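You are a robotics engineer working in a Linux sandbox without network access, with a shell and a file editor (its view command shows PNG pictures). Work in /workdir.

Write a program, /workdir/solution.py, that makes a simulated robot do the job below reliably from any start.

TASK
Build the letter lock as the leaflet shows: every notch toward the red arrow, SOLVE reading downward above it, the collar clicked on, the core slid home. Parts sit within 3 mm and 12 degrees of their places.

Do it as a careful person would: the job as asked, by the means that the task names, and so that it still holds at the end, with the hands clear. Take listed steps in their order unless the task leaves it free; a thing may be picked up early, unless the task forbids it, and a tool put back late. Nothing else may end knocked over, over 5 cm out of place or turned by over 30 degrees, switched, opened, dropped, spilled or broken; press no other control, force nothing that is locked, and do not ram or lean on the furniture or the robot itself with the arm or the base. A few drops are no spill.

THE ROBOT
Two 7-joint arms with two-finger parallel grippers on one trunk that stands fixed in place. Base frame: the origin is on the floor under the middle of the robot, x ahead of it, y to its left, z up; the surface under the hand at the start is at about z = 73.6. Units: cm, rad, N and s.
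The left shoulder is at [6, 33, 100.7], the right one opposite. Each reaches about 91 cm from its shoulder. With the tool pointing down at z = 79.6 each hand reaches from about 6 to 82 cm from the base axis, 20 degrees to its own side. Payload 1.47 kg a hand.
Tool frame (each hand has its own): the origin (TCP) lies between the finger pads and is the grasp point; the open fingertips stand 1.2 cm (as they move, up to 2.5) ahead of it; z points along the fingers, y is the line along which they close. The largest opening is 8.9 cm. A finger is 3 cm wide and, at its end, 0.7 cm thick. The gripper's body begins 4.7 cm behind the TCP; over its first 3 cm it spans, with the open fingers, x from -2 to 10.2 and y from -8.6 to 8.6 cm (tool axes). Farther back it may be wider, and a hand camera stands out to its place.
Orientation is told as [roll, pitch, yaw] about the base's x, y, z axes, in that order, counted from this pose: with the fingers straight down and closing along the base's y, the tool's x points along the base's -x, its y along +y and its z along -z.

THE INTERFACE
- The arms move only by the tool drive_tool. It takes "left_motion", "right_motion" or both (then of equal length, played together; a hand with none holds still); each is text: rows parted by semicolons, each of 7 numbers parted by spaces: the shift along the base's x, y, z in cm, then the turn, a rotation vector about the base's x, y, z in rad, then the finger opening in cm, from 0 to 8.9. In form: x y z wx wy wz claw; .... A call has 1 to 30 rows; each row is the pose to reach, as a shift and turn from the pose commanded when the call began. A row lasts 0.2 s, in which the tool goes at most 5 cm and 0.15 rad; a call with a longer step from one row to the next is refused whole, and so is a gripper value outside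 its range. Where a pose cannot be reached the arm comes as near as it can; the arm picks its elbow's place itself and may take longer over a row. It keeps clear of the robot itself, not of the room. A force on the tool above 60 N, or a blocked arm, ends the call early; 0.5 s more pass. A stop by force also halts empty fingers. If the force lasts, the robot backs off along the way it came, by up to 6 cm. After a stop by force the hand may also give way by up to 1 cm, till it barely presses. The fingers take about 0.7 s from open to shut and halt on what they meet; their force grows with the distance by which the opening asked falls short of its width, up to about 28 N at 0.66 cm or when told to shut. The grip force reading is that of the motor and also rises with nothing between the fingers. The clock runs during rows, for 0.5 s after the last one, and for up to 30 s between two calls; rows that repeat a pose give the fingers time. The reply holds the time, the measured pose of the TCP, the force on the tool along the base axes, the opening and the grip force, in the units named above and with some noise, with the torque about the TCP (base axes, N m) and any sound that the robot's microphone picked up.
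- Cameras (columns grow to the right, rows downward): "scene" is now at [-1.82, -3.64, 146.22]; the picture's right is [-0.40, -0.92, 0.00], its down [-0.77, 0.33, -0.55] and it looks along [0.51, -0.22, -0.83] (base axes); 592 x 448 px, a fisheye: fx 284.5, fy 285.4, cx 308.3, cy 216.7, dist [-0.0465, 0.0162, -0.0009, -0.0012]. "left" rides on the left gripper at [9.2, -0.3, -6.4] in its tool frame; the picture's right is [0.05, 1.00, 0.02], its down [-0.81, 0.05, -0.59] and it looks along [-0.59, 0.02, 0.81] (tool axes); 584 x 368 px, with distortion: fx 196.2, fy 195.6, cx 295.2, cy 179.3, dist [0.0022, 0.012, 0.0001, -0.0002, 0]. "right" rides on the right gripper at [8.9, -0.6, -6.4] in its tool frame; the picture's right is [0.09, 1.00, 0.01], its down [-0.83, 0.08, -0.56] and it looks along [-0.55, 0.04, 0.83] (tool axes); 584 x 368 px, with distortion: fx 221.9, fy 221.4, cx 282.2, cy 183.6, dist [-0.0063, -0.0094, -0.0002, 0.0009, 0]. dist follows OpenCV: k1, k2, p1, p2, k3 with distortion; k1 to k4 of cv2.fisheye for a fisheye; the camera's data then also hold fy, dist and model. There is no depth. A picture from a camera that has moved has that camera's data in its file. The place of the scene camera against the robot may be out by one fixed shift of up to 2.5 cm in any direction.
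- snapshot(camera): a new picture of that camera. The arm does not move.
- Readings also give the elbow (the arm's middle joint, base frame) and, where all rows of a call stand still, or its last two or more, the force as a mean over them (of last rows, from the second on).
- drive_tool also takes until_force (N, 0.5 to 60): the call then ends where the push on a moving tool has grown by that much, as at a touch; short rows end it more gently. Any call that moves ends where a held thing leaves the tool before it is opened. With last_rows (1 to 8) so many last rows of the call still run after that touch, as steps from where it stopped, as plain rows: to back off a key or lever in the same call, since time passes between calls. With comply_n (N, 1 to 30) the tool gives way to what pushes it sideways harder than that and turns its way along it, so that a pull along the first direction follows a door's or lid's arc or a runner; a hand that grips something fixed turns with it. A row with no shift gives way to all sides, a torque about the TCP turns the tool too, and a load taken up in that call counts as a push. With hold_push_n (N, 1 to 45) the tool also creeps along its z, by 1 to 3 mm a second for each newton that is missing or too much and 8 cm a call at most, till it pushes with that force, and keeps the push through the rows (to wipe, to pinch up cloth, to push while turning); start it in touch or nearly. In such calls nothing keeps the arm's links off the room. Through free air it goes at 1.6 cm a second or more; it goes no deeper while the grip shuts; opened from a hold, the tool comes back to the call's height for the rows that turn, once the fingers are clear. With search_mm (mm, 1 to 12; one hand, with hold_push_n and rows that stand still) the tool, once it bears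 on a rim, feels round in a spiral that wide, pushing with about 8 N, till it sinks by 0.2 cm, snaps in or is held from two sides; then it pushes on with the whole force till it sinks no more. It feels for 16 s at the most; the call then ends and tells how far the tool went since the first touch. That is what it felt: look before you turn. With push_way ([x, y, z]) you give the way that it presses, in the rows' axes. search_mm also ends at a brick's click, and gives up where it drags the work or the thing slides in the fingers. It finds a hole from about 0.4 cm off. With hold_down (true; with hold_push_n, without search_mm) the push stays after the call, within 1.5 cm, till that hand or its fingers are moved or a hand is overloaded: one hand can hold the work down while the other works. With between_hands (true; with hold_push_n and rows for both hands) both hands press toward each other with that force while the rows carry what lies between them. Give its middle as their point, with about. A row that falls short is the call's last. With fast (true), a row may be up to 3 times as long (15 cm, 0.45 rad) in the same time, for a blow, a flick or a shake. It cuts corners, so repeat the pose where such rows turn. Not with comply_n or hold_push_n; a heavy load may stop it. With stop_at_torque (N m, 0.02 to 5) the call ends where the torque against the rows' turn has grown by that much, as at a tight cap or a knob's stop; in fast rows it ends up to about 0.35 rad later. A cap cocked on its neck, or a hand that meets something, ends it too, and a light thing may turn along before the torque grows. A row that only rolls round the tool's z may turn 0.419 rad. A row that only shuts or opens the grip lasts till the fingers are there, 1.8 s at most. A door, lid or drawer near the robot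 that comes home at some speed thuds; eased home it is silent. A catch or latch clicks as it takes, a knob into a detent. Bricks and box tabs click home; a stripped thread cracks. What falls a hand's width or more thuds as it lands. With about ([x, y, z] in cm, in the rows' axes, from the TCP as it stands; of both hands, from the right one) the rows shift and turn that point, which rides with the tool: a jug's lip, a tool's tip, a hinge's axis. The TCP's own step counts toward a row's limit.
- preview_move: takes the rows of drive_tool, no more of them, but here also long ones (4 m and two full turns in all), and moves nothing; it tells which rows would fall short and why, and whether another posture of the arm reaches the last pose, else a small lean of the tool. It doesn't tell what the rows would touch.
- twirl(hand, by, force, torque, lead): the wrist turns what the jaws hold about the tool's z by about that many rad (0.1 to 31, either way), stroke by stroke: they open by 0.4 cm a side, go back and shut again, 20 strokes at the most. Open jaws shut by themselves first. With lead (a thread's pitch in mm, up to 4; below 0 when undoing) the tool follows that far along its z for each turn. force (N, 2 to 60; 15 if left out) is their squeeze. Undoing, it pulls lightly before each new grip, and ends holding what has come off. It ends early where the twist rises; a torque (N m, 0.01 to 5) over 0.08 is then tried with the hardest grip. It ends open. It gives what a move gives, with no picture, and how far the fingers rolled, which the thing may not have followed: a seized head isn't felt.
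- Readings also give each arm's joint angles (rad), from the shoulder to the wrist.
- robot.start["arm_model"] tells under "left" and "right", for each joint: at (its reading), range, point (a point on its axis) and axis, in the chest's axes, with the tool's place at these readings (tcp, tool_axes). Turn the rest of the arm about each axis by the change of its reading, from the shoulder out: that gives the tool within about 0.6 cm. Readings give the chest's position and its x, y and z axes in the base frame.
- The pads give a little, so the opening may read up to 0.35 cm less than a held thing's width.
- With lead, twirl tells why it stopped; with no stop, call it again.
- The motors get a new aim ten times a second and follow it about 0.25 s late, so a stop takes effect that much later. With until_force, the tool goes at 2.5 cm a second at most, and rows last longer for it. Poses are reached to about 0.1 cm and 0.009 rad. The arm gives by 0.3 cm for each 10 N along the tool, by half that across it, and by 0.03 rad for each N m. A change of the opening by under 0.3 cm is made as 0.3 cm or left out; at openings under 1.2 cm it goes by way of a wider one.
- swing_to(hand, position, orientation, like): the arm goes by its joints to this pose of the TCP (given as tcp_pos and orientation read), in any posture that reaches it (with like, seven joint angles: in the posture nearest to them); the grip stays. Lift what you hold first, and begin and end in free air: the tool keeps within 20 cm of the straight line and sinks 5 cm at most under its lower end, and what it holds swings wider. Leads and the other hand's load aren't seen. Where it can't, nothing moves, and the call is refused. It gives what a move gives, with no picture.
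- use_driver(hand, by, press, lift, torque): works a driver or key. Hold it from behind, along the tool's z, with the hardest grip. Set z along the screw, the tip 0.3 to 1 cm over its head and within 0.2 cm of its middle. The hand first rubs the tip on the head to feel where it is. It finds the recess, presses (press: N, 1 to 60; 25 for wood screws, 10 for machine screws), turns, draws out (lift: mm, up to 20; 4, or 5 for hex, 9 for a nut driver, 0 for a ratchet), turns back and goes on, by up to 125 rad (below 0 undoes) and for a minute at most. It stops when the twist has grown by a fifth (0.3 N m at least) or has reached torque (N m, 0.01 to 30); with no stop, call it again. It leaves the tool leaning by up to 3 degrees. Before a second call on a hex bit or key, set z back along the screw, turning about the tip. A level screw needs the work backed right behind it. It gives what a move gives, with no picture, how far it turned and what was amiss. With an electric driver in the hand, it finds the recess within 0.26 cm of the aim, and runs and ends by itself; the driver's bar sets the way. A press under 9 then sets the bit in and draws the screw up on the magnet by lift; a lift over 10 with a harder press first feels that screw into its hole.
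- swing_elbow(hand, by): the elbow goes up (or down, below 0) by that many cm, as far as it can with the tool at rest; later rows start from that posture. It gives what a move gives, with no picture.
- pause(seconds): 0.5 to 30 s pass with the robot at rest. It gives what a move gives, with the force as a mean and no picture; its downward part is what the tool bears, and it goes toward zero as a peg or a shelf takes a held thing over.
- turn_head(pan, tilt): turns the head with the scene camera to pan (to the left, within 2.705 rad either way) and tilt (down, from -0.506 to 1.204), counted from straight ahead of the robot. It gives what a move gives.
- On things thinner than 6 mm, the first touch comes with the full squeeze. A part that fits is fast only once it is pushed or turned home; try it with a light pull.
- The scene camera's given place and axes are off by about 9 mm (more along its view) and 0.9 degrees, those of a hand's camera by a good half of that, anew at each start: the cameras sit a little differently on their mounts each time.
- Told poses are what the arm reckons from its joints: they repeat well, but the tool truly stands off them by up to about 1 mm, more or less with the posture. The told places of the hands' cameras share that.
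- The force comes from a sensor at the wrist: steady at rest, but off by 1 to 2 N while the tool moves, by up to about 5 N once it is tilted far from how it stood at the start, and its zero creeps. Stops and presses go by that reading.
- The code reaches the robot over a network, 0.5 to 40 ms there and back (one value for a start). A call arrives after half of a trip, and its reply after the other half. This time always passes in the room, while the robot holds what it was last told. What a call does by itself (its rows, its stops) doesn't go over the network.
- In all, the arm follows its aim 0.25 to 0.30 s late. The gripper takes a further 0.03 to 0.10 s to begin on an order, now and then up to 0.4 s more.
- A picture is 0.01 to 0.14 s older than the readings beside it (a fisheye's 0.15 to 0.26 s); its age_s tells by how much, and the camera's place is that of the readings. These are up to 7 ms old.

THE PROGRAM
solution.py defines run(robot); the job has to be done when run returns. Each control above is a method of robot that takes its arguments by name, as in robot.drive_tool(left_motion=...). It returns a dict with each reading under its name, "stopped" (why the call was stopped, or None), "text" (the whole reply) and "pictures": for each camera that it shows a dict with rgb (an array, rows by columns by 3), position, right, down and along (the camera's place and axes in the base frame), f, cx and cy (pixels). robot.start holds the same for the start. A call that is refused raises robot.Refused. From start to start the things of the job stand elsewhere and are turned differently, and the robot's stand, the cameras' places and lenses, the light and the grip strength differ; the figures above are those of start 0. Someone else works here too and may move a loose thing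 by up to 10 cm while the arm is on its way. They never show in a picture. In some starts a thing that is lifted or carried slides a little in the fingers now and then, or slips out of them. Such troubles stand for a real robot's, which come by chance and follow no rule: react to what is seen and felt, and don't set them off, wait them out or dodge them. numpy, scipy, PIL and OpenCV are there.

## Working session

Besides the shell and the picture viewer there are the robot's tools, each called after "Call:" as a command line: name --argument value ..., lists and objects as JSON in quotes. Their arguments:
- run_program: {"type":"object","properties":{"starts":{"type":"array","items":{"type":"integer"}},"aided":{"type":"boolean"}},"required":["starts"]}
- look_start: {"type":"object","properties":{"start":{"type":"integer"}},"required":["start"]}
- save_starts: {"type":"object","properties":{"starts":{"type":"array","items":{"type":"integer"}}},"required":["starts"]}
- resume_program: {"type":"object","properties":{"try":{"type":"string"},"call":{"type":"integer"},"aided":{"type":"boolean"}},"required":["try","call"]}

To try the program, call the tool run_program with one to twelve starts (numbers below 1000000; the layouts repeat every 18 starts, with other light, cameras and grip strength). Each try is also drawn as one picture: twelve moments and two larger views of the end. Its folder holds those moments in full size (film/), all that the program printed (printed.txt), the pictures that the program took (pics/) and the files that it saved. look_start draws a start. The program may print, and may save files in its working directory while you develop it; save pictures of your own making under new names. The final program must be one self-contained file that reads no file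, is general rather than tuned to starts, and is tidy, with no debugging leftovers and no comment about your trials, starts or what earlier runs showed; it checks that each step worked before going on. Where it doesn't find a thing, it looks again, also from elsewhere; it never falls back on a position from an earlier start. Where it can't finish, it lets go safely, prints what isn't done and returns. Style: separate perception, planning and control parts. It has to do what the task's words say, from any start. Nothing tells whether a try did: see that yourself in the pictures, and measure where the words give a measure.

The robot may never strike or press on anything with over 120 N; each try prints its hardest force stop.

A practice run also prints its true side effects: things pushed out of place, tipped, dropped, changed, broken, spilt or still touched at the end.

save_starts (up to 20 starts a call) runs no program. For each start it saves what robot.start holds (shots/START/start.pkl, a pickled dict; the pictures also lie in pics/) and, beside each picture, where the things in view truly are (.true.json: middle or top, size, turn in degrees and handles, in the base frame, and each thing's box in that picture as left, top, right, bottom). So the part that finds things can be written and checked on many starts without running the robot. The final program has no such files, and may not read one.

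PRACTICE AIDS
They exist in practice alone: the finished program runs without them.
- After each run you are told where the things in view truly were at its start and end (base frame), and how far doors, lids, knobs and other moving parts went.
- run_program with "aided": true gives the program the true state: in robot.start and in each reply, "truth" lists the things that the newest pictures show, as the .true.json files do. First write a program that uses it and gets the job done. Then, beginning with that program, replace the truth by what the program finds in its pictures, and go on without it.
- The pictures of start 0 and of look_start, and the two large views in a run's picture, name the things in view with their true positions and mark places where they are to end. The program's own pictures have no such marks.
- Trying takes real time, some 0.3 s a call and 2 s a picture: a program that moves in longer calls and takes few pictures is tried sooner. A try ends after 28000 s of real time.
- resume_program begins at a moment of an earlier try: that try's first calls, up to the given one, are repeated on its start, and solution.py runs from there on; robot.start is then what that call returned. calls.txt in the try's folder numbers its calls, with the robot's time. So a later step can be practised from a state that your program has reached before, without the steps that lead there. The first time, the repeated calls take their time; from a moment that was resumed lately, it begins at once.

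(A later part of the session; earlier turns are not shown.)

```bash
cd /workdir && cat src/30_bench.py src/40_kin.py src/45_room.py
```

```text
@dataclass
class Bench:
    """What is known about the things on the table."""

    board: Body
    stand: Body
    leaflet: Pose
    box: Pose
    loose: list = field(default_factory=list)
    mounted: list = field(default_factory=list)  # placed in the stand's frame

    @property
    def scale(self):
        return self.board.scale

    @property
    def lock(self):
        """The stand and everything on it."""
        return [self.stand, *(part.at(self.stand.pose @ part.pose) for part in self.mounted)]

    @property
    def lock_top(self):
        """As much of the lock as can hide the next part."""
        return [self.stand, *self.lock[1:][-2:]]

    def lying(self, *shapes):
        return [part for part in self.loose if part.shape in shapes]

    def hiding(self, shape):
        """The things that are tall enough to hide a part of this shape."""
        return [self.stand, *(self.lying(CORE) if shape is not CORE else [])]

    def covered(self, part):
        """Whether another part lies on this one."""
        return any(other.pose.distance_to(part.pose) < (other.width + part.width) / 2
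                   and other.pose.p[2] > part.pose.p[2] + 0.3 for other in self.lying(SPACER, TUMBLER, RING, COLLAR))

    def level_of(self, part):
        return self.stand.inward(part.pose.p)[2]

    def threaded(self, part):
        x, y, z = self.stand.inward(part.pose.p)
        return np.hypot(x, y) < POST_RADIUS and z < POST_TOP - 0.4


def find_bench(pictures):
    """Finds the fixed things, the stand and the parts, and calibrates the hand cameras on them."""
    board = find_board(pictures, ROUGH_LEVEL)
    if not board:
        raise Trouble("the board is not to be seen")
    board, stand = calibrate([board, find_stand(pictures, board)], pictures, (8, 4, 2, 1))
    if min(support(body, pictures) for body in (board, stand)) < SEEN:
        raise Trouble("the stand is not to be seen")
    bench = Bench(board, stand, find_leaflet(pictures, board), find_box(pictures, board))
    loose = find_loose(pictures, bench)
    on_board = [part for part in loose if part.pose.tilt < 0.05 and abs(board.inward(part.pose.p)[2]) < 0.3]
    levelled = [part.at(Pose([*part.pose.p[:2], board.pose.p[2]], about_z(part.pose.yaw))) for part in on_board]
    bench.board, bench.stand, *levelled = calibrate([board, stand, *levelled], pictures, (1.5, 0.8))
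    bench.loose = levelled + [replace(part, scale=bench.scale) for part in loose if part not in on_board]
    return bench


def find_any_core(pictures, bench):
    return (find_core(standing_hints(pictures, bench.board), play(0.15), pictures, bench.stand)
            or find_core(toppled_hints(pictures, bench.board, bench.leaflet), play(0.8, 0.5, 0.1), pictures, bench.stand))


def find_loose(pictures, bench):
    """All the parts that lie about.  Of the round ones, the greyest is the collar, unless that is missing."""
    cores = [core for core in [find_any_core(pictures, bench)] if core]
    around = [bench.stand, *cores]
    parts = [part for part in find_parts([SPACER, TUMBLER, RING, COLLAR], pictures, bench.board, around)
             if not bench.threaded(part)]
    discs = {part: greyness(part, pictures, bench.board) for part in parts if not part.shape.sides}
    complete = len(discs) + sum(not part.shape.sides for part in bench.mounted) > len(WORD)
    collar = max((part for part in discs if complete or discs[part] > -0.28), key=discs.get, default=None)
    loose = [*cores, *(part for part in parts if part.shape is TUMBLER),
             *(read_ring(part, pictures, around) for part in parts if part.shape is RING)]
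    for disc in discs:
        part = replace(disc, shape=COLLAR if disc is collar else SPACER)
        loose.append(part if part.shape is disc.shape else find_again(part, nearest(pictures, part, 3), bench.board, around))
    return loose


def measure_stand(pictures, bench, guess, around=()):
    """The stand near the guessed pose, or None.  The base tells its turn best, the post its place."""
    around = [*around, *replace(bench, stand=guess).lock[1:]]
    stand = fit(guess, pictures, play(0.3, spin=0.01), around)
    stand = stand.at(refine(replace(stand, shape=POST), pictures, play(0.15), around).pose)
    note("  stand", stand.pose.p[:2], stand.pose.p[:2] - bench.stand.pose.p[:2], wrap(stand.pose.yaw - bench.stand.pose.yaw), support(stand, pictures, around))  # dev
    return stand if support(stand, pictures, around) > SEEN else None


def review_bench(pictures, bench):
    """Finds the stand and the loose parts anew."""
    moved = find_stand(pictures, bench.board)
    moved = fit(moved, nearest(pictures, moved, 4), play(0.6, spin=0.1), replace(bench, stand=moved).lock[1:])
    guess = best_of([bench.stand, moved], pictures)
    stand = measure_stand(nearest(pictures, guess, 4), bench, guess)
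    if not stand:
        raise Trouble("the stand is not to be seen")
    bench.stand = stand
    bench.loose = find_loose(pictures, bench)


def check_turn(part, pictures, freedom, around=()):
    """The part turned anew if its notch, pegs or letters clearly say so, and which way up it is."""
    if part.shape is RING:
        return read_ring(part, pictures, around, margin=0.15)
    turned = fit(orient(part, pictures, around), pictures, freedom, around)
    part = turned if merit(turned, pictures, around) > 1.03 * merit(part, pictures, around) else part
    return read_collar(part, pictures) if part.shape is COLLAR else part


def measure_loose(part, picture, bench):
    """A loose part from close by, with its notch or letters read anew; None if it is gone."""
    pictures, around = [picture], bench.hiding(part.shape)
    seen = fit(part, pictures, loose_play(part), around)
    if part.shape is not CORE and support(seen, pictures, around) < SURE:
        seen = find_again(seen, pictures, bench.board, around)
    seen = check_turn(seen, pictures, loose_play(seen), around)
    note("  seen", (part.pose.inverse() @ seen.pose).twist, support(seen, pictures, around))  # dev
    show(picture, [seen], around)  # dev
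    return seen if support(seen, pictures, around) > SEEN else None


def measure_held(part, tool, picture, bench):
    """The part between the fingers, where it may have slid, tipped or turned; None if it is gone."""
    pictures, around, freedom = [picture], bench.lock_top, play(0.25, 0.2, 0.04, 0.06)
    seen = fit(part, pictures, freedom, around)
    if support(seen, pictures, around) < (SEEN if part.shape is CORE else SURE):
        pads = tool @ Pose([0, 0, 1.7])
        slips = [pads @ Pose([x, 0, z], turn([0, tip, 0])) @ pads.inverse()
                 for x, z in ((0, 0), (0.6, 0), (-0.6, 0), (0, 0.6)) for tip in np.linspace(-0.42, 0.42, 13)]
        seen = best_of([fit(part.at(slip @ part.pose), pictures, freedom, around) for slip in slips], pictures, around)
        seen = fit(seen, pictures, freedom, around)
    seen = check_turn(seen, pictures, freedom, around)
    note("  held", (part.pose.inverse() @ seen.pose).twist, support(seen, pictures, around))  # dev
    show(picture, [seen])  # dev
    return seen if support(seen, pictures, around) > 0.7 * SEEN else None


def measure_threaded(part, slide, picture, bench):
    """A part on the post: at the seat where it should be, or caught up to slide above it."""
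    pictures, around, freedom = [picture], bench.lock_top, play(0.1, 0.15, 0.02, 0.12)
    seated = fit(part, pictures, freedom, around)
    guesses = [part.pose.raised(height) for height in np.arange(0.4, slide + 0.3, 0.4)]
    guesses += [part.pose.spun(spin) for spin in (-0.4, -0.2, 0.2, 0.4) if part.shape.sides]
    rival = best_of([seated, *(fit(part.at(pose), pictures, freedom, around) for pose in guesses)], pictures, around)
    seen = rival if support(rival, pictures, around) > support(seated, pictures, around) + 0.08 else seated
    note("  placed", (part.pose.inverse() @ seen.pose).twist, support(seen, pictures, around), support(rival, pictures, around))  # dev
    show(picture, [seen, *around])  # dev
    return seen if support(seen, pictures, around) > SEEN else None


# ======================================================================================
# Planning
# ======================================================================================

@dataclass
class Step:
    """One part's place: the height of its underside on the stand, and its turn against the arrow."""

    name: str
    shape: Shape
    level: float
    spin: float = 0.0

    def pose(self, stand, level):
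        return stand.pose @ Pose(level * stand.scale * UP, about_z(self.spin))

    def part(self, stand):
        return Body(self.shape, self.pose(stand, self.level), stand.scale)

    def is_met_by(self, part, stand):
        """A ring has to face the arrow closely, since it holds its tumbler's notch in line."""
        off = self.pose(stand, self.level).inverse() @ part.pose
        return off.p[2] < 0.3 and off.tilt < 0.08 and abs(off.yaw) < (0.07 if self.shape is RING else 0.2)


def leaflet_steps():
    steps = []
    for layer, letter in enumerate(reversed(WORD)):
        level = FLANGE_TOP + layer * LAYER
        steps += [Step(f"spacer {layer + 1}", SPACER, level),
                  Step(f"tumbler {layer + 1}", TUMBLER, level + SPACER.height),
                  Step(f"ring {letter}", RING, level + SPACER.height, -SIXTH * list(GLYPHS).index(letter))]
    return [*steps, Step("collar", COLLAR, COLLAR_LEVEL), Step("core", CORE, FLANGE_TOP)]


class Kinematics:
    """One arm's chain of joints."""

    def __init__(self, start, hand):
        model = start["arm_model"][hand]
        chest = Pose(start["chest position"], np.array(start["chest axes"], float).T)
        self.zero = np.array(model["at"])
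        self.low, self.high = np.array(model["range"]).T
        self.points = chest.outward(model["point"])
        self.axes = unit(np.array(model["axis"]) @ chest.R.T)
        self.tool = chest @ Pose(model["tcp"], np.array(model["tool_axes"]).T)

    def forward(self, joints):
        """The tool's pose, and a point on each joint's axis with that axis."""
        turns = turn(self.axes * (joints - self.zero)[:, None])
        R, p = np.eye(3), np.zeros(3)
        points, axes = np.empty((7, 3)), np.empty((7, 3))
        for i, point in enumerate(self.points):
            points[i], axes[i] = R @ point + p, R @ self.axes[i]
            R = R @ turns[i]
            p = points[i] - R @ point
        return Pose(p, R) @ self.tool, points, axes

    def solve(self, goal, joints, free=(1, 1, 1, 1, 1, 1, 1)):
        """The joint angles near the given ones that bring the tool to the goal, or None."""
        joints = np.array(joints, float)
        for _ in range(25):
            tool, points, axes = self.forward(joints)
            miss = np.r_[(goal.p - tool.p) / 30, cv2.Rodrigues(goal.R @ tool.R.T)[0].ravel()]
            if np.abs(miss).max() < 2e-3:
                return joints
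            rates = np.vstack([np.cross(axes, tool.p - points).T / 30, axes.T]) * free
            step = rates.T @ np.linalg.solve(rates @ rates.T + 1e-3 * np.eye(6), miss)
            joints += step * min(1.0, 0.5 / np.abs(step).max())
        return None

    def within_limits(self, joints, spare):
        return joints is not None and np.all((joints > self.low + spare) & (joints < self.high - spare))

    def wrist_turn(self, tool):
        """How far the tool is turned from the middle of its range (camera facing the shoulder)."""
        x, y, _ = self.points[0] - tool.outward([0, 0, -24.7])
        return wrap(tool_angles(tool.R)[0] - np.arctan2(y, x))

    def posture(self, tool, spare=0.15):
        """The joint angles for this tool pose with the elbow straight up, or None."""
        x, y, _ = tool.outward([0, 0, -24.7]) - self.points[0]
        sense = np.sign(self.axes[0, 2])
        guess = [sense * np.arctan2(y, x), 0, 0, 1.9, 0, 1.1, -sense * self.wrist_turn(tool)]
        joints = self.solve(tool, guess, free=(1, 1, 0.3, 1, 1, 1, 1))
        return joints if self.within_limits(joints, spare) else None

    def track(self, path, joints, spare=0.03):
        """The joint angles along the path, or None if the arm cannot follow it."""
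        postures = []
        for tool in path:
            joints = self.solve(tool, joints)
            if not self.within_limits(joints, spare):
                return None
            postures.append(joints)
        return postures

    def forearm_balls(self, joints):
        points = self.forward(joints)[1]
        return np.c_[np.linspace(points[3], points[5], 8), np.full(8, 6.0)]


@dataclass
class Block:
    """An obstacle: a box whose upright edges may be rounded off."""

    pose: Pose
    half: tuple
    rounding: float = 0.0

    def distance(self, points):
        beyond = np.abs(self.pose.inward(points)) - self.half
        aside = (np.linalg.norm(np.maximum(beyond[:, :2], 0), axis=1)
                 + np.minimum(beyond[:, :2].max(1), 0) - self.rounding)
        above = beyond[:, 2]
        return np.hypot(np.maximum(aside, 0), np.maximum(above, 0)) + np.minimum(np.maximum(aside, above), 0)


def column(pose, radius, height):
    return Block(pose @ Pose(height / 2 * UP), (0, 0, height / 2), radius)


def clearance(balls, blocks):
    return min(((block.distance(balls[:, :3]) - balls[:, 3]).min() for block in blocks), default=np.inf)


def lowest(balls):
    return (balls[:, 2] - balls[:, 3]).min()


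def hand_balls(tool, gap, load=None):
    """The hand with its camera, wrist and load (placed in the tool's frame), as x, y, z, radius."""
    tip, half = finger_reach(gap), gap / 2
    balls = [(9.7, 0, -7.6, 2.2), (6, 0, -10.6, 1.3), (0, 0, -6.9, 2.2), (-4.3, 0, -11, 1.8),
             (0, 0, -13.5, 4.2), (0, 0, -19, 4.8), (0, 0, -24.7, 5.0)]
    for side in (1, -1):
        balls += [(x, side * (half + 0.35), tip - back, 0.36)
                  for x in (-1.25, -0.6, 0, 0.6, 1.25) for back in (0.3, 1.2, 2.4)]
        balls += [(0, side * (half + 1.0), tip - 4.8, 1.5), (0, side * (half + 2.3), -5.0, 1.6),
                  (0, side * (half + 2.7), -7.5, 1.6), (0, side * 3, -6.9, 2.2), (0, side * 2, -10, 3.2),
                  (side * 1.7, 0, -5.0, 0.35), (-4.7, side * 0.6, -9.1, 1.3)]
    if load:
        radius = load.shape.radius
        balls += [(*load.outward((radius - 0.5) * heading(i * SIXTH) + z * UP), 0.5)
                  for i in range(6) for z in np.arange(0.5, load.shape.height, 2.0)]
    balls = np.array(balls)
    return np.c_[tool.outward(balls[:, :3]), balls[:, 3]]


def stroke(start, goal, step=3.0):
    """Tool poses along the straight way to the goal, close enough together for one row each."""
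    first = tool_angles(start.R)
    change = wrap(tool_angles(goal.R) - first)
    count = int(max(start.distance_to(goal) / step, np.abs(change).sum() / 0.14)) + 1
    return [Pose(start.p + share * (goal.p - start.p), tool_axes(*(first + share * change)))
            for share in np.arange(1, count + 1) / count]
```

```bash
cd /workdir && cat src/50_planner.py src/60_control.py
```

```text
ABOVE_POST = POST_TOP + 3.5
HOVER, TIP_GAP = 4.5, 0.1
TOPPLING_LEAN = -1.38


def ground_blocks(bench):
    board, scale = bench.board, bench.scale
    return [Block(board.pose.raised(-BOARD_HEIGHT * scale - 10.15), (200, 200, 10)),
            Block(board.pose.raised(-5.15), (*BOARD_HALF * scale, 5))]


def thing_blocks(bench, without=None):
    """The wall and everything on the table but the post, each with some room to spare."""
    board, scale = bench.board, bench.scale
    blocks = [Block(board.pose @ Pose([0, -BOARD_HALF[1] * scale - 39, 0]), (200, 20, 200)),
              Block(bench.leaflet @ Pose(R=turn([0, 0.49, 0])) @ Pose([6, 0, 15]), (6.2, 21.7, 16)),
              Block(bench.box, (15.5, 10, 2)), Block(bench.box, (11, 8, 6)),
              Block(bench.stand.pose, scale * np.array([6.15, 6.65, BASE_TOP])),
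              column(board.pose @ Pose(CUP_PLACE * scale), 2.0, 3.2)]
    for part in bench.loose:
        if part is not without:
            spare = 0.8 if part.shape is CORE else 0.1
            blocks.append(column(part.pose, part.shape.radius * scale + spare, part.height + spare))
    return blocks


def post_blocks(bench):
    top = max([FLANGE_TOP, *(part.top[2] for part in bench.mounted)]) - 0.3
    return [column(bench.stand.pose, POST_RADIUS * bench.scale, POST_TOP * bench.scale),
            column(bench.stand.pose, RING.width / 2 * bench.scale, top)]


def resting_blocks(arm, board):
    """An arm that waits while the other one works, with the berth that the robot gives it."""
    tool, joints = rest_leg(arm, board)
    shoulder, elbow, wrist = arm.chain.forward(joints)[1][1::2]
    balls = [*((point, 14) for point in np.linspace(shoulder - 20 * UP, elbow, 4)),
             *((point, 8) for point in np.linspace(elbow, wrist, 4)), *((tool.outward(-z * UP), 10) for z in (6, 20))]
    return [Block(Pose(point), (0, 0, radius), radius) for point, radius in [*balls, (shoulder, 14)]]


def grip_styles(shape):
    """Leans of the tool against the part, each with how far the lowest fingertip corner is off its middle."""
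    if shape.sides:
        return [(0.0, 1.5), (0.25, 1.3), (-0.25, 1.3), (-0.45, 0.9), (0.54, 1.3), (-0.75, 0.2)]
    leans, rim = ((0.25, 0.5, 0.8, 1.1, 1.3), 1.0) if shape is CORE else ((0.2, 0.54, 0.75), 0.7)
    return [(0.0, 1.5), *((side * lean, rim * np.tan(np.pi / 4 - lean)) for lean in leans for side in (1, -1))]


def grip(part, yaw, lean, offset):
    """The tool's pose in the part's frame."""
    axes, side = tool_axes(yaw, lean), 1 if lean >= 0 else -1
    tip_level = SHAFT * part.scale + 0.2 if part.shape is CORE else TIP_GAP
    return Pose(tip_level * UP - side * offset * heading(yaw) - axes @ [side * 1.5, 0, finger_reach(part.width)], axes)


def release_level(part, held_by, level):
    """How far down the post, toward this level, the hand can take the part without meeting the post."""
    balls = hand_balls(held_by, WIDE_OPEN)
    level += max(-lowest(hand_balls(held_by, part.width)), 0)
    while part.shape is not CORE and level < POST_TOP and clearance(
            balls, [column(Pose(), POST_RADIUS * part.scale, (POST_TOP - level) * part.scale)]) < 0.25:
        level += 0.1
    return level


@dataclass
class Pick:
    """Which hand takes which part how, and how much wider than the part its fingers open."""

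    part: Body
    hand: str
    held_by: Pose
    spread: float = 1.3

    @property
    def tool(self):
        return self.part.pose @ self.held_by

    @property
    def hover(self):
        if self.part.shape is CORE:
            return self.tool @ Pose(-HOVER * UP)
        return self.tool.shifted(HOVER * (self.part.pose.R[:, 2] if self.part.pose.tilt < 1 else UP))

    @property
    def turns_over(self):
        """Whether the part needs turning over, and this grip can tip it past its edge."""
        return self.part.upside_down and tool_angles(self.held_by.R)[1] > 0.45

    @property
    def opening(self):
        return self.part.width + self.spread

    def set_down(self, place):
        """The same grip with the part at this place, or on its edge and about to topple onto it."""
        pose = place
        if self.turns_over:
            axes = tool_axes(0.0, TOPPLING_LEAN) @ self.held_by.R.T
            rim = self.part.at(Pose(R=axes)).outward(self.part.shape.points)
            pose = place @ Pose([self.part.width / 2, 0, -rim[:, 2].min()], axes)
        overhang = place.p[2] - lowest(hand_balls(pose @ self.held_by, self.part.width))
        return replace(self, part=self.part.at(pose.raised(max(overhang, 0))))


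class Planner:
    """Finds grips and routes that are in reach and clear of everything."""

    def __init__(self, arms, bench):
        self.arms, self.bench = arms, bench
        self.resting = {hand: resting_blocks(arm, bench.board) for hand, arm in arms.items()}
        self.tried = []  # picks that have not got the present step done

    def blocks(self, hand, without=None):
        return [*ground_blocks(self.bench), *thing_blocks(self.bench, without), *self.resting[OTHER[hand]]]

    def trunk(self):
        return [Block(Pose(arm.chain.points[1]).raised(-12), (0, 0, 19), 8) for arm in self.arms.values()]

    def room(self, hand, postures, gap, blocks, load=None):
        """The least clearance of hand and forearm in each of these postures."""
        chain = self.arms[hand].chain
        return np.array([min(clearance(hand_balls(tool, gap, load), blocks + self.trunk()),
                             clearance(chain.forearm_balls(joints), blocks)) for tool, joints in postures])

    def can_work(self, hand, first, last, gap, blocks):
        """Whether the hand can come to the first pose from above and go straight on to the last."""
        chain, path = self.arms[hand].chain, [first, *stroke(first, last)]
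        if any(clearance(hand_balls(tool, gap), blocks) < 0 for tool in path[::-1]) or chain.posture(last) is None:
            return False
        for gate in self.gates(hand, first, gap):
            joints, whole = chain.posture(gate), stroke(gate, first) + path
            postures = joints is not None and chain.track(whole, joints, 0.1)
            if postures and self.room(hand, zip(whole, postures), gap, blocks).min() >= 0:
                return True
        return False

    def strain(self, hand, tool):
        """How awkward a pose is for the arm: stretched, cramped, tilted, or with the wrist wound up."""
        chain = self.arms[hand].chain
        reach = np.linalg.norm(tool.outward([0, 0, -24.7]) - chain.points[1])
        return (max(reach - 52, 34 - reach, 0) / 12) ** 2 + (chain.wrist_turn(tool) / 2.7) ** 6 + 2 * (1 + tool.R[2, 2])

    def can_pick(self, pick, spare):
        """spare is the room that the gripper's body should have; the fingers need a quarter of it beside them."""
        blocks = self.blocks(pick.hand, pick.part) + post_blocks(self.bench)
        balls = hand_balls(pick.tool, pick.opening)
        swayed = np.vstack([balls + [*(spare / 4 * heading(i * SIXTH)), 0] for i in range(6)])
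        return (not self.bench.covered(pick.part)
                and clearance(balls[balls[:, 3] > 1], blocks) >= spare and clearance(swayed, blocks) >= 0
                and self.can_work(pick.hand, pick.hover, pick.tool, pick.opening, blocks))

    def can_mount(self, pick, step):
        """The camera has to see the post, and a ring's letters.  Only rings cannot slide down by themselves."""
        level = release_level(pick.part, pick.held_by, step.level)
        first, last = (step.pose(self.bench.stand, z) @ pick.held_by for z in (ABOVE_POST, level))
        least_lean, most_slide = (-0.35, 0.55) if step.shape is RING else (-0.9, 5.5)
        return (not pick.part.upside_down and least_lean < tool_angles(first.R)[1] < 0.7 and level - step.level < most_slide
                and self.can_work(pick.hand, first, last, pick.opening, self.blocks(pick.hand, pick.part)))

    def ranked_picks(self, parts, step=None):
        """All ways to take one of the parts (and to mount it, if the step is given), easiest first."""
        options = []
        for part, (lean, offset) in ((part, style) for part in parts for style in grip_styles(part.shape)):
            slide = release_level(part, grip(part, 0, lean, offset), step.level) - step.level if step else 0
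            style_cost = (4 if part.shape.sides else 7) * abs(lean) + (4 if part.shape is RING else 0.1) * slide
            style_cost += 3 * part.upside_down - 4 * (self.bench.level_of(part) > 0.35)
            for hand, yaw in product(HANDS, np.linspace(0, 2 * np.pi, part.shape.sides or 24, endpoint=False)):
                pick = Pick(part, hand, grip(part, yaw + np.pi / 2, lean, offset))
                cost = style_cost + self.strain(hand, pick.tool)
                cost += self.strain(hand, step.pose(self.bench.stand, POST_TOP) @ pick.held_by) if step else 0
                cost += 3 * sum(old.hand == hand and old.held_by.angle_to(pick.held_by) < 0.3 for old in self.tried)
                options.append((cost, pick))
        return [pick for cost, pick in sorted(options, key=lambda option: option[0]) if cost < 25]

    def direct_pick(self, parts, step, spare=1.0, spread=1.3):
        """The easiest way to take one of the parts and mount it, or turn it over, in one go; or None."""
        picks = (replace(pick, spread=spread) for pick in self.ranked_picks(parts, step))
        return next((pick for pick in picks if self.can_pick(pick, spare) and (pick.turns_over or self.can_mount(pick, step))), None)

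    def stopover(self, pick, step=None):
        """The same grip with the part on a free spot of the board that is handy for the step, or None."""
        bench = self.bench
        spots = bench.board.outward([(x, y, 0) for x in range(-12, 11, 3) for y in range(-36, 37, 3)])
        room = np.min([block.distance(spots + UP) for block in thing_blocks(bench)], axis=0)
        costs = np.hypot(spots[:, 0] - 44, (spots[:, 1] - 8 * SIDE[pick.hand]) / 2) / 4 - np.minimum(room, 8)
        wanted_next = step and pick.part.shape is step.shape and not pick.turns_over
        for spot in [spots[i] for i in np.argsort(costs) if room[i] > 4.5][:15 if wanted_next else 60]:
            laid = [pick.set_down(Pose(spot, about_z(yaw))) for yaw in np.arange(12) * SIXTH / 2]
            for option in sorted(laid, key=lambda option: self.strain(pick.hand, option.tool))[:6 if wanted_next else 12]:
                if self.can_pick(option, 0.1 if pick.turns_over else 0.5) and (not wanted_next or self.direct_pick([option.part], step)):
                    return option
        return None

    def next_pick(self, step):
        """A pick that mounts a part, or else one that brings it, or what is in its way, to a better spot."""
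        parts = self.bench.lying(step.shape)
        parts = [part for part in parts if self.bench.threaded(part.at(part.pose.raised(-1)))] or parts
        if not parts:
            raise Trouble(f"no {step.shape.name} can be found")
        distances = {other: min(other.pose.distance_to(thing.pose) for thing in (self.bench.stand, *parts))
                     for other in self.bench.loose if other not in parts}
        neighbours = sorted((other for other in distances if distances[other] < 13), key=distances.get)
        for group, (spare, spread) in product([parts, *([other] for other in neighbours)], ((1.0, 1.3), (0.3, 1.0), (0.0, 0.6))):
            direct = group is parts and self.direct_pick(parts, step, spare, spread)
            if direct:
                return direct
            picks = (replace(pick, spread=spread) for pick in self.ranked_picks(group))
            for pick in islice((pick for pick in picks if self.can_pick(pick, spare)), 3):
                if self.stopover(pick, step):
                    return pick
        raise Trouble(f"no {step.shape.name} can be reached")

    def post_view(self, step):
        """A pick of nothing above the post, from which the hand's camera looks down on it."""
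        part = Body(SPACER, step.pose(self.bench.stand, ABOVE_POST + step.shape.height), self.bench.scale)
        return self.ranked_picks([part])[0]

    def gates(self, hand, tool, gap, load=None):
        """Poses above this one that are high enough to swing to and from."""
        rise = max(self.bench.stand.top[2] + 3.2 - lowest(hand_balls(tool, gap, load)), 0)
        inward = unit((self.arms[hand].chain.points[0] - tool.p) * [1, 1, 0])
        return [tool.shifted(pull * inward + (rise + more) * UP)
                for pull, more in ((0, 0), (0, 4), (5, 0), (-5, 2), (6, 5), (11, 2), (14, 8))]

    def route(self, hand, goal):
        """Legs to the goal, each a pose with the posture to swing to, or with None to go straight."""
        arm, blocks = self.arms[hand], self.blocks(hand) + post_blocks(self.bench)
        chain, load = arm.chain, arm.load

        def roomy(postures, wanted):
            room = self.room(hand, postures, arm.gap, blocks, load)
            return room.min() >= min(wanted, room[0] - 0.1, room[-1] - 0.1)

        def straight(start, joints, end, wanted):
            path = [start, *stroke(start, end, 2.0)]
            postures = joints is not None and chain.track(path, joints)
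            return postures[-1] if postures and roomy(zip(path, postures), wanted) else None

        def can_swing(first, last, wanted):
            postures = np.linspace(first, last, int(np.abs(last - first).sum() / 0.08) + 2)
            path = [chain.forward(joints)[0] for joints in postures]
            places = np.array([tool.p for tool in path])
            astray = np.linalg.norm(places[:, None] - np.linspace(places[0], places[-1], 20), axis=-1).min(1).max()
            return astray < 18 and places[:, 2].min() > places[[0, -1], 2].min() - 4 and roomy(zip(path, postures), wanted)

        if (arm.aim.distance_to(goal) < 6 and arm.aim.angle_to(goal) < 0.4
                and straight(arm.aim, arm.joints, goal, 1.0) is not None):
            return [(goal, None)]
        for spare in (1.0, 0.0):
            exits = [(gate, straight(arm.aim, arm.joints, gate, spare)) for gate in self.gates(hand, arm.aim, arm.gap, load)]
            entries = [(gate, chain.posture(gate)) for gate in self.gates(hand, goal, arm.gap, load)]
            exits = [leg for leg in exits if leg[1] is not None]
            entries = [leg for leg in entries if straight(*leg, goal, spare) is not None]
            for between, (i, j) in product(([], [rest_leg(arm, self.bench.board)]),
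                                           sorted(np.ndindex(len(exits), len(entries)), key=sum)):
                legs = [exits[i], *between, entries[j]]
                if all(can_swing(first[1], last[1], spare + 1.5) for first, last in zip(legs, legs[1:])):
                    return [(exits[i][0], None), *legs[1:], (goal, None)]
        raise Trouble(f"there is no free way for the {hand} hand")


def rest_leg(arm, board=None):
    """Where a hand waits, with its posture: high over its own end of the board."""
    side = SIDE[arm.hand]
    tool = Pose([31, side * max(35, 40 + side * board.pose.p[1] if board else 0), 106], tool_axes(-side * 1.2))
    tool = tool.raised(0.5 * arm.load.height if arm.load else 0)
    return tool, arm.chain.posture(tool)


def survey_legs(arm, board, twist):
    """Poses, with their postures, from which a hand sees its half of the board."""
    legs, side = [], SIDE[arm.hand]
    for along, way, lean in ((42, -1, -0.35), (24, -1, -0.35), (20, -1, 0.35), (8, -1, -0.2), (2, 1, -0.35), (28, 1, -0.3)):
        axes = tool_axes(board.pose.yaw + side * way * (np.pi / 2 + twist), lean)
        for back in range(0, 17, 4):
            x, y, _ = board.pose.outward([-back, side * (along + 15 * twist), 0]) - axes @ CAMERA_PLACE
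            tool = Pose([x, y, board.pose.p[2] + 21.6 + (arm.load.height if arm.load else 0)], axes)
            joints = arm.chain.posture(tool)
            if joints is not None and joints[3] > 0.7:
                legs.append((tool, joints))
                break
    return [*legs, rest_leg(arm, board)]


# ======================================================================================
# Control
# ======================================================================================

TOUCH, BUMP = 4.0, 12.0


class Rig:
    """The robot, its latest readings, its cameras and what its microphone has heard."""

    def __init__(self, robot):
        self.robot, self.reading, self.sounds = robot, dict(robot.start), ""
        self.mounts = {camera: Pose() for camera in (*HANDS, "scene")}
        self.arms = {hand: Arm(self, hand) for hand in HANDS}

    def call(self, control, **arguments):
        try:
            reply = getattr(self.robot, control)(**arguments)
        except self.robot.Refused as refusal:
            raise Trouble(f"{control} was refused: {refusal}") from None
        self.reading.update(reply)
        self.sounds += str(reply.get("heard", ""))
        record(self, control, arguments, reply)  # dev
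        return reply

    def look(self, camera):
        self.call("pause", seconds=0.5)
        self.call("snapshot", camera=camera)
        return Picture(self.reading, camera, self.mounts)


class Arm:
    """One arm.  aim is the pose last commanded; load is the part it holds, in the tool's frame."""

    def __init__(self, rig, hand):
        self.rig, self.hand = rig, hand
        self.chain = Kinematics(rig.reading, hand)
        self.aim, self.opening, self.load = self.pose, WIDE_OPEN, None

    @property
    def pose(self):
        return tool_pose(self.rig.reading, self.hand)

    @property
    def joints(self):
        return np.array(self.rig.reading[f"{self.hand}_joint angles"])

    @property
    def gap(self):
        return self.rig.reading[f"{self.hand}_finger_gap"]

    @property
    def held(self):
        """The load where it now is."""
        return self.load.at(self.pose @ self.load.pose)

    @property
    def grip(self):
        return Pick(self.held, self.hand, self.load.pose.inverse())

    def holding_at(self, pose):
        """The tool's pose that brings the load to this one."""
        return pose @ self.load.pose.inverse()

    def drive(self, path, **options):
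        """Plays the poses as rows; tells why they were stopped, if they were."""
        for first in range(0, len(path), 20):
            start, poses = self.aim, path[first:first + 20]
            rows = [[*(pose.p - start.p), *Rotation.from_matrix(pose.R @ start.R.T).as_rotvec(), self.opening]
                    for pose in poses]
            motion = "; ".join(" ".join(f"{value:.4f}" for value in row) for row in rows)
            stopped = self.rig.call("drive_tool", **{f"{self.hand}_motion": motion}, **options)["stopped"]
            self.aim = poses[-1]
            if stopped:
                way = unit(self.aim.p - start.p)
                self.aim = self.aim.shifted(way * (way @ (self.pose.p - self.aim.p)))
                if "measured" in stopped or not self.near(self.aim, 0.3, 0.02):
                    self.aim = self.pose
                break
        self.check_grip()
        return stopped

    def near(self, goal, distance, angle):
        return self.pose.distance_to(goal) < distance and self.pose.angle_to(goal) < angle

    def check_grip(self):
        if self.load and self.gap < self.opening + 0.2:
            name, self.load = self.load.shape.name, None
            raise Trouble(f"the {name} is not between the fingers")

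    def check_arrival(self, goal, stopped):
        arrived = self.near(goal, 0.6, 0.05)
        if not arrived:
            self.aim = self.pose
        self.check_grip()
        if not arrived:
            raise Trouble(f"the {self.hand} hand did not arrive ({stopped or 'out of reach'})")

    def move(self, goal, step=3.0, limit=None):
        """Goes straight to the goal through free air; limit is the force that ends the move."""
        self.check_arrival(goal, self.drive(stroke(self.aim, goal, step), **({"until_force": limit} if limit else {})))

    def swing(self, goal, joints):
        """Goes to the goal by the joints; by rows along the same way, if the robot refuses."""
        yaw, lean, roll = tool_angles(goal.R).tolist()
        try:
            stopped = self.rig.call("swing_to", hand=self.hand, position=goal.p.tolist(),
                                    orientation=[roll, -lean, yaw], like=joints.tolist())["stopped"]
            self.aim = goal
        except Trouble:
            note("REFUSED", self.aim.p, tool_angles(self.aim.R), goal.p, tool_angles(goal.R), self.joints, joints)  # dev
            postures = np.linspace(self.joints, joints, int(np.abs(joints - self.joints).sum() / 0.05) + 2)
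            stopped = self.drive([*(self.chain.forward(posture)[0] for posture in postures[1:]), goal], until_force=BUMP)
        self.check_arrival(goal, stopped)

    def travel(self, route):
        """Follows a route, and comes down gently in case something has been put in the way."""
        for goal, joints in route:
            if joints is not None:
                self.swing(goal, joints)
            elif goal.p[2] < self.aim.p[2] - 4:
                self.move(goal, step=1.0, limit=BUMP)
            elif self.aim.distance_to(goal) + self.aim.angle_to(goal) > 0.01:
                self.move(goal)

    def press_down(self, depth, force, step):
        """Goes down until the force is met; tells whether it was."""
        return depth > 0 and bool(self.drive(stroke(self.aim, self.aim.raised(-depth), step), until_force=force))

    def set_opening(self, opening):
        self.opening, self.load = float(np.clip(opening, 0, WIDE_OPEN)), None
        self.drive([self.aim] * 2)

    def grasp(self, part):
        opening = self.opening
        self.set_opening(part.width - 0.7)
        note("  gap", self.gap - part.width, "force", self.force, "grip", self.rig.reading[f"{self.hand}_gripper_force"])  # dev
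        self.load = part.at(self.pose.inverse() @ part.pose)
        self.drive([self.aim])
        if abs(self.gap - part.width) > 0.3:
            self.set_opening(opening)
            raise Trouble(f"the {part.shape.name} sits askew between the fingers")
```

```bash
cd /workdir && cat src/70_job.py; cat /tmp/t.py; cat dev/letters_data.py
```

```text
# ======================================================================================
# The job
# ======================================================================================

TRIES = 14
SHIFTS = 0.1 * np.array([(-1, 0, 0), (1, 0, 0), (0, 1, 0), (0, -1, 0), (-2, 0, 0), (2, 0, 0), (0, 2, 0), (0, -2, 0)])
SPINS = 0.04 * np.array([0, 1, -1, 0, 2, -2])


class Job:
    """Works through the leaflet.  After any trouble it looks over the table again and goes on."""

    def __init__(self, robot):
        self.rig, self.steps = Rig(robot), leaflet_steps()
        self.arms = self.rig.arms
        self.bench = self.planner = None
        self.twists = cycle((0.0, 0.3, -0.3))

    @property
    def to_do(self):
        return self.steps[len(self.bench.mounted) if self.bench else 0:]

    def go(self, arm, goal):
        self.park(self.arms[OTHER[arm.hand]])
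        arm.travel(self.planner.route(arm.hand, goal))

    def park(self, arm):
        rest = rest_leg(arm, self.bench.board)[0]
        if arm.aim.distance_to(rest) > 4:
            arm.travel(self.planner.route(arm.hand, rest))

    def spot_board(self):
        """The board, roughly, as the head's camera shows it."""
        for arm in self.arms.values():
            arm.swing(*rest_leg(arm))
        for pan in (0.0, -0.6, 0.6, 0.0):
            board = find_board([self.rig.look("scene")], ROUGH_LEVEL)
            if board:
                return board
            self.rig.call("turn_head", pan=pan, tilt=1.0)
        raise Trouble("the board is not to be seen")

    def survey(self):
        """Looks over the whole table with both hands, each time from other places."""
        board, twist, pictures = self.bench.board if self.bench else self.spot_board(), next(self.twists), []
        for arm in self.arms.values() if self.bench else ():
            self.park(arm)
        for arm in self.arms.values():
            for leg in survey_legs(arm, board, twist):
                arm.swing(*leg)
                pictures.append(self.rig.look(arm.hand))
        if self.bench:
            review_bench(pictures, self.bench)
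        else:
            self.bench = find_bench(pictures)
            self.planner = Planner(self.arms, self.bench)
        note("survey", len(self.bench.loose), "of", len(self.to_do), self.bench.stand.pose.p, self.bench.scale)  # dev

    def missing(self, shape):
        in_hand = [arm.load for arm in self.arms.values() if arm.load]
        return sum(step.shape is shape for step in self.to_do) > sum(part.shape is shape for part in self.bench.loose + in_hand)

    def take_stock(self):
        """Finds out where everything is, and frees the hands."""
        for _ in range(2):
            self.survey()
            step = self.to_do[0]
            for arm in self.arms.values():
                if arm.load:
                    self.lay_down(arm, step)
            if self.missing(step.shape):
                self.look_on_post(step)
            if not any(self.missing(step.shape) for step in self.to_do):
                return

    def look_on_post(self, step):
        """A part that has left the fingers may have landed on the post."""
        pick = self.planner.post_view(step)
        arm = self.arms[pick.hand]
        self.go(arm, pick.tool)
        self.check_seat(arm, step, POST_TOP)

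    def fetch(self, step):
        """Takes a part for the step, after a close look at it."""
        for _ in range(8):
            pick = self.planner.next_pick(step)
            arm, part, planned = self.arms[pick.hand], pick.part, replace(pick.part)
            note(step.name, pick.hand, part.shape.name, part.pose.p, "tilt", part.pose.tilt, "grip", tool_angles(pick.held_by.R)[:2], pick.spread)  # dev
            arm.set_opening(pick.opening)
            self.go(arm, pick.hover)
            seen = measure_loose(part, self.rig.look(arm.hand), self.bench)
            if not seen:
                self.planner.tried.append(pick)
                raise Trouble(f"the {part.shape.name} is no longer where it was")
            part.pose, part.upside_down = seen.pose, seen.upside_down
            if (seen.pose.angle_to(planned.pose) < 0.15 and seen.pose.distance_to(planned.pose) < 0.5
                    and seen.upside_down == planned.upside_down and self.planner.can_pick(pick, 0.0)):
                break
        else:
            raise Trouble(f"the {step.shape.name} looks different each time")
        self.planner.tried.append(pick)
        arm.move(pick.tool.shifted(0.5 * (pick.hover.p - pick.tool.p)))
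        arm.move(pick.tool, step=0.4, limit=TOUCH)
        arm.grasp(part)
        self.bench.loose.remove(part)
        arm.move(pick.tool.raised(2.0), step=0.5, limit=BUMP)
        return arm

    def lay_down(self, arm, step=None):
        """Sets the load on a free spot of the board; one that topples over has to be found anew."""
        as_it_is = replace(arm.grip, part=replace(arm.held, upside_down=False))
        stop = self.planner.stopover(arm.grip, step) or self.planner.stopover(as_it_is)
        if not stop:
            raise Trouble(f"there is no place to lay the {arm.load.shape.name} down")
        note(" lay down", stop.part.pose.p, "FLIP" * int(stop.turns_over), tool_angles(stop.tool.R))  # dev
        self.go(arm, stop.tool.raised(HOVER))
        topples = stop.turns_over
        if not topples and self.see_load(arm, self.rig.look(arm.hand)):
            stop = replace(arm.grip, part=arm.held.at(Pose(stop.part.pose.p, about_z(arm.held.pose.yaw))))
        arm.move(stop.tool.raised(1.5), step=0.5, limit=BUMP)
        arm.press_down(1.5 if topples else 2.5, TOUCH, 0.15)
        arm.set_opening(WIDE_OPEN if topples else stop.opening)
        if not topples:
            self.bench.loose.append(stop.part)
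        arm.move(arm.aim.shifted(stop.hover.p - stop.tool.p), step=0.7)

    def see_load(self, arm, picture):
        seen = measure_held(arm.held, arm.pose, picture, self.bench)
        if seen:
            arm.load = seen.at(arm.pose.inverse() @ seen.pose)
        return seen

    def see_stand(self, picture, hiding):
        stand = measure_stand([picture], self.bench, self.bench.stand, [hiding])
        if not stand:
            raise Trouble("the stand is no longer where it was")
        self.bench.stand = stand

    def sight(self, arm, step):
        """Measures the load and what it goes onto in one picture; gives the pose of its seat."""
        bench, picture = self.bench, self.rig.look(arm.hand)
        if not self.see_load(arm, picture):
            raise Trouble(f"the {step.shape.name} does not show between the fingers")
        self.see_stand(picture, arm.held)
        seat = step.pose(bench.stand, step.level)
        if step.shape is RING:
            tumbler = fit(bench.lock[-1], [picture], play(0.1, 0.1, 0.002, 0.02), [bench.stand, arm.held])
            note("  tumbler", (bench.lock[-1].pose.inverse() @ tumbler.pose).twist, support(tumbler, [picture], [bench.stand, arm.held]))  # dev
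            seat = Pose(tumbler.pose.p, about_z(tumbler.pose.yaw + step.spin))
        show(picture, [arm.held, *bench.lock[:-1], tumbler if step.shape is RING else bench.lock[-1]])  # dev
        return seat

    def bring_over_post(self, arm, step):
        """Tells whether the load could be brought there in a grip that is fit for mounting it."""
        for _ in range(3):
            if not self.planner.can_mount(arm.grip, step):
                break
            self.go(arm, arm.holding_at(step.pose(self.bench.stand, ABOVE_POST)))
            self.sight(arm, step)
            if arm.near(arm.holding_at(step.pose(self.bench.stand, ABOVE_POST)), 0.6, 0.1):
                return True
        return False

    def feed(self, arm, step):
        """Lowers the load as far as the hand can take it.

        Where it catches, the next attempt follows the push of the bevel, or else feels round.
        """
        scale, shifts, spins = self.bench.scale, cycle(SHIFTS), cycle(SPINS)
        mouth = (TUMBLER.height if step.shape is RING else POST_TOP - step.level) * scale
        arm.move(arm.holding_at(step.pose(self.bench.stand, step.level).raised(mouth + 0.9)), step=0.5, limit=TOUCH)
        middle, shift, spin = np.zeros(3), np.zeros(3), 0.0
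        for _ in range(TRIES):
            seat = self.sight(arm, step).shifted(middle + shift).spun(spin)
            slide = (release_level(arm.load, arm.grip.held_by, step.level) - step.level) * scale

            def height():
                return arm.held.pose.p[2] - seat.p[2]

            arm.move(arm.holding_at(seat.raised(min(height(), mouth + 0.4))), step=0.5)
            for stop, force, pace in ((max(mouth - 0.6, slide), TOUCH, 0.12), (slide + 0.6, 1.5 * TOUCH, 0.4),
                                      (slide or -0.3, 1.5 * TOUCH, 0.15)):
                if arm.press_down(height() - stop, force, pace):
                    break
            note(" fed" if height() < slide + 0.4 else " CAUGHT", arm.held.pose.p - seat.p, "m", mouth, "s", slide, (middle + shift)[:2], spin, arm.force)  # dev
            if height() < slide + 0.4:
                return
            pushed = (arm.held.pose.p - seat.p) * [1, 1, 0]
            if np.linalg.norm(pushed) > 0.06:
                middle, shift = np.clip(middle + shift + pushed, -0.3, 0.3), np.zeros(3)
            elif height() > mouth - 0.25:
                shift = about_z(tool_angles(arm.aim.R)[0]) @ next(shifts)
            if height() < mouth - 0.25 or step.shape is RING:
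                spin = next(spins) / (2 if step.shape is RING else 1)
            arm.move(arm.aim.raised(0.8), step=0.4)
        raise Trouble(f"the {step.shape.name} does not go down to its seat")

    def click_collar(self, arm):
        """Presses the collar home with both fingertips beside the post."""
        stand, axes = self.bench.stand, tool_axes(tool_angles(arm.aim.R)[0])
        arm.set_opening(2 * POST_RADIUS * stand.scale + 0.8)
        above = Pose(stand.top + (finger_reach(arm.gap) + 0.9) * UP, axes)
        for force in (18, 34, 52, 52):
            if "snap" not in self.rig.sounds:
                arm.move(above, step=0.5)
                arm.press_down(3.0, force, 0.15)
                note(" pressed", force, arm.pose.p - above.p, arm.force)  # dev
        arm.move(above.raised(1.0), step=0.5)
        if "snap" not in self.rig.sounds:
            print("collar: pressed down hard, but no click was heard")

    def check_seat(self, arm, step, highest, presumed=None):
        """Counts the part on the post as mounted if it sits right, or else as loose, to be taken off again."""
        bench, picture = self.bench, self.rig.look(arm.hand)
        self.see_stand(picture, step.part(bench.stand))
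        part = measure_threaded(step.part(bench.stand), highest - step.level, picture, bench) or presumed
        if part and step.is_met_by(part, bench.stand):
            if step.shape is COLLAR:
                self.click_collar(arm)
            bench.mounted.append(part.at(bench.stand.pose.inverse() @ part.pose))
        elif part:
            note(" NOT SEATED")  # dev
            bench.loose.append(part)

    def mount(self, arm, step):
        self.rig.sounds = ""
        self.feed(arm, step)
        self.see_stand(self.rig.look(arm.hand), arm.held)
        stand, part = self.bench.stand, arm.held
        askew = wrap(step.pose(stand, step.level).yaw - part.pose.yaw)
        if step.shape is RING and abs(askew) > 0.02:
            arm.move(arm.holding_at((arm.aim @ arm.load.pose).spun(askew).raised(0.1)))
        arm.set_opening(part.width + 1.0)
        arm.move(arm.aim.raised(max(stand.top[2] + 1.5 - part.pose.p[2], 0) if step.shape is not CORE else 3.5), step=2.0)
        self.check_seat(arm, step, self.bench.level_of(part), presumed=step.part(stand))

    def carry_out(self, step):
        """Tells whether the step could be done."""
        sure = self.bench is not None
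        for _ in range(TRIES):
            try:
                if not sure:
                    self.take_stock()
                    sure = True
                    checkpoint(self)  # dev
                else:
                    arm = self.fetch(step)
                    if arm.load.shape is step.shape and self.bring_over_post(arm, step):
                        self.mount(arm, step)
                    else:
                        sure = not arm.grip.turns_over
                        self.lay_down(arm, step)
            except (Trouble, ValueError) as trouble:
                note("TROUBLE", step.name, trouble)  # dev
                print(f"{step.name}: {trouble}")
                sure = False
            if step not in self.to_do:
                self.planner.tried.clear()
                checkpoint(self)  # dev
                return True
        return False

    def let_go(self, arm):
        """Lays the load on a free spot, or else sets it gently on whatever is below."""
        try:
            self.lay_down(arm)
        except Trouble:
            if arm.load:
                arm.press_down(arm.held.pose.p[2] - self.bench.board.pose.p[2] + 2, TOUCH, 0.4)
                arm.set_opening(WIDE_OPEN)

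    def clear_hands(self):
        for arm in self.arms.values() if self.bench else ():
            try:
                if arm.load:
                    self.let_go(arm)
                self.park(arm)
            except Trouble as trouble:
                print(f"clearing the {arm.hand} hand: {trouble}")


def run(robot):
    job = Job(robot)
    restore(job)  # dev
    for step in job.to_do:
        if not job.carry_out(step):
            break
    job.clear_hands()
    print("Not done: " + ", ".join(step.name for step in job.to_do) if job.to_do else "The lock is built.")
exec(open('/workdir/dev/shots.py').read())
D=load('/workdir/dev/cache/letters.pkl')
across,up=np.meshgrid(np.linspace(-0.6,0.6,121),np.linspace(0.6,-0.6,121)); patch=np.dstack([np.full_like(up,RING.width/2),across,up+RING.height/2])
G={i:[] for i in range(6)}
for run,n,kind,lean,r,b,fl in D:
    if kind!='held' or lean<0.5: continue
    p=picture(r); ring=unpack(b)
    for face in range(6):
        pts=ring.outward(patch@about_z(face*SIXTH).T); c=pts[::120,::120].reshape(-1,3); area=np.linalg.det(p.project(c[1:3])-p.project(c[0]))
        if area>200:
            px=p.project(pts).astype(np.float32); g=cv2.remap(p.rgb,px,None,cv2.INTER_LANCZOS4).mean(-1); G[face].append((area,g/np.median(g[20:100,[0,5,-6,-1]])))
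rows=[]
for i,l in enumerate(GLYPHS):
    L=sorted(G[i],key=lambda e:-e[0]); print(l,len(L),[int(a) for a,_ in L[:5]])
    m=np.mean([g for _,g in L],0); st=1-cv2.resize(glyph(l),(121,121))
    rows.append(np.vstack([L[0][1],L[1][1],m,st]))
cv2.imwrite('/tmp/a.png',cv2.resize(np.clip(np.hstack(rows)*220,0,255),None,fx=2,fy=2))
exec(open('/workdir/dev/feeds.py').read())
D=[]
for run in ['015_start1','015_start8','015_start14','015_start15','019_start20','019_start21','019_start22','019_start24','022_start9','022_start12','022_start10','022_start7','017_start5','017_start9']:
    S,F=shots(run)
    for f in feeds(run):
        if not f['name'].startswith('ring') or (run,f['name']) in (('022_start10','ring L'),('022_start10','ring S'),('022_start7','ring V')): continue
        n=f['pics'][-1]; held=unpack(F[n][0][0]); D.append((run,n,'held',f['lean'],S[n],(held.shape.name,held.pose.twist,held.scale),False))
        rel=tool_pose(S[n],f['hand']).inverse()@held.pose; m=f['hover']; b=unpack(F[m][0][0])
        k=round((b.pose.inverse()@tool_pose(S[m],f['hand'])@rel).yaw/SIXTH); D.append((run,m,'hover',f['lean'],S[m],(b.shape.name,b.pose.spun(k*SIXTH).twist,b.scale),False))
    for n in {'022_start10':[277,369,528,540,679,688,692,791,797,882,888,892,904],'022_start7':[235,327,339]}.get(run,[]):
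        D.append((run,n,'flip',0,S[n],F[n][0][0],True))
pickle.dump(D,open('/workdir/dev/cache/letters.pkl','wb')); print(len(D))
```

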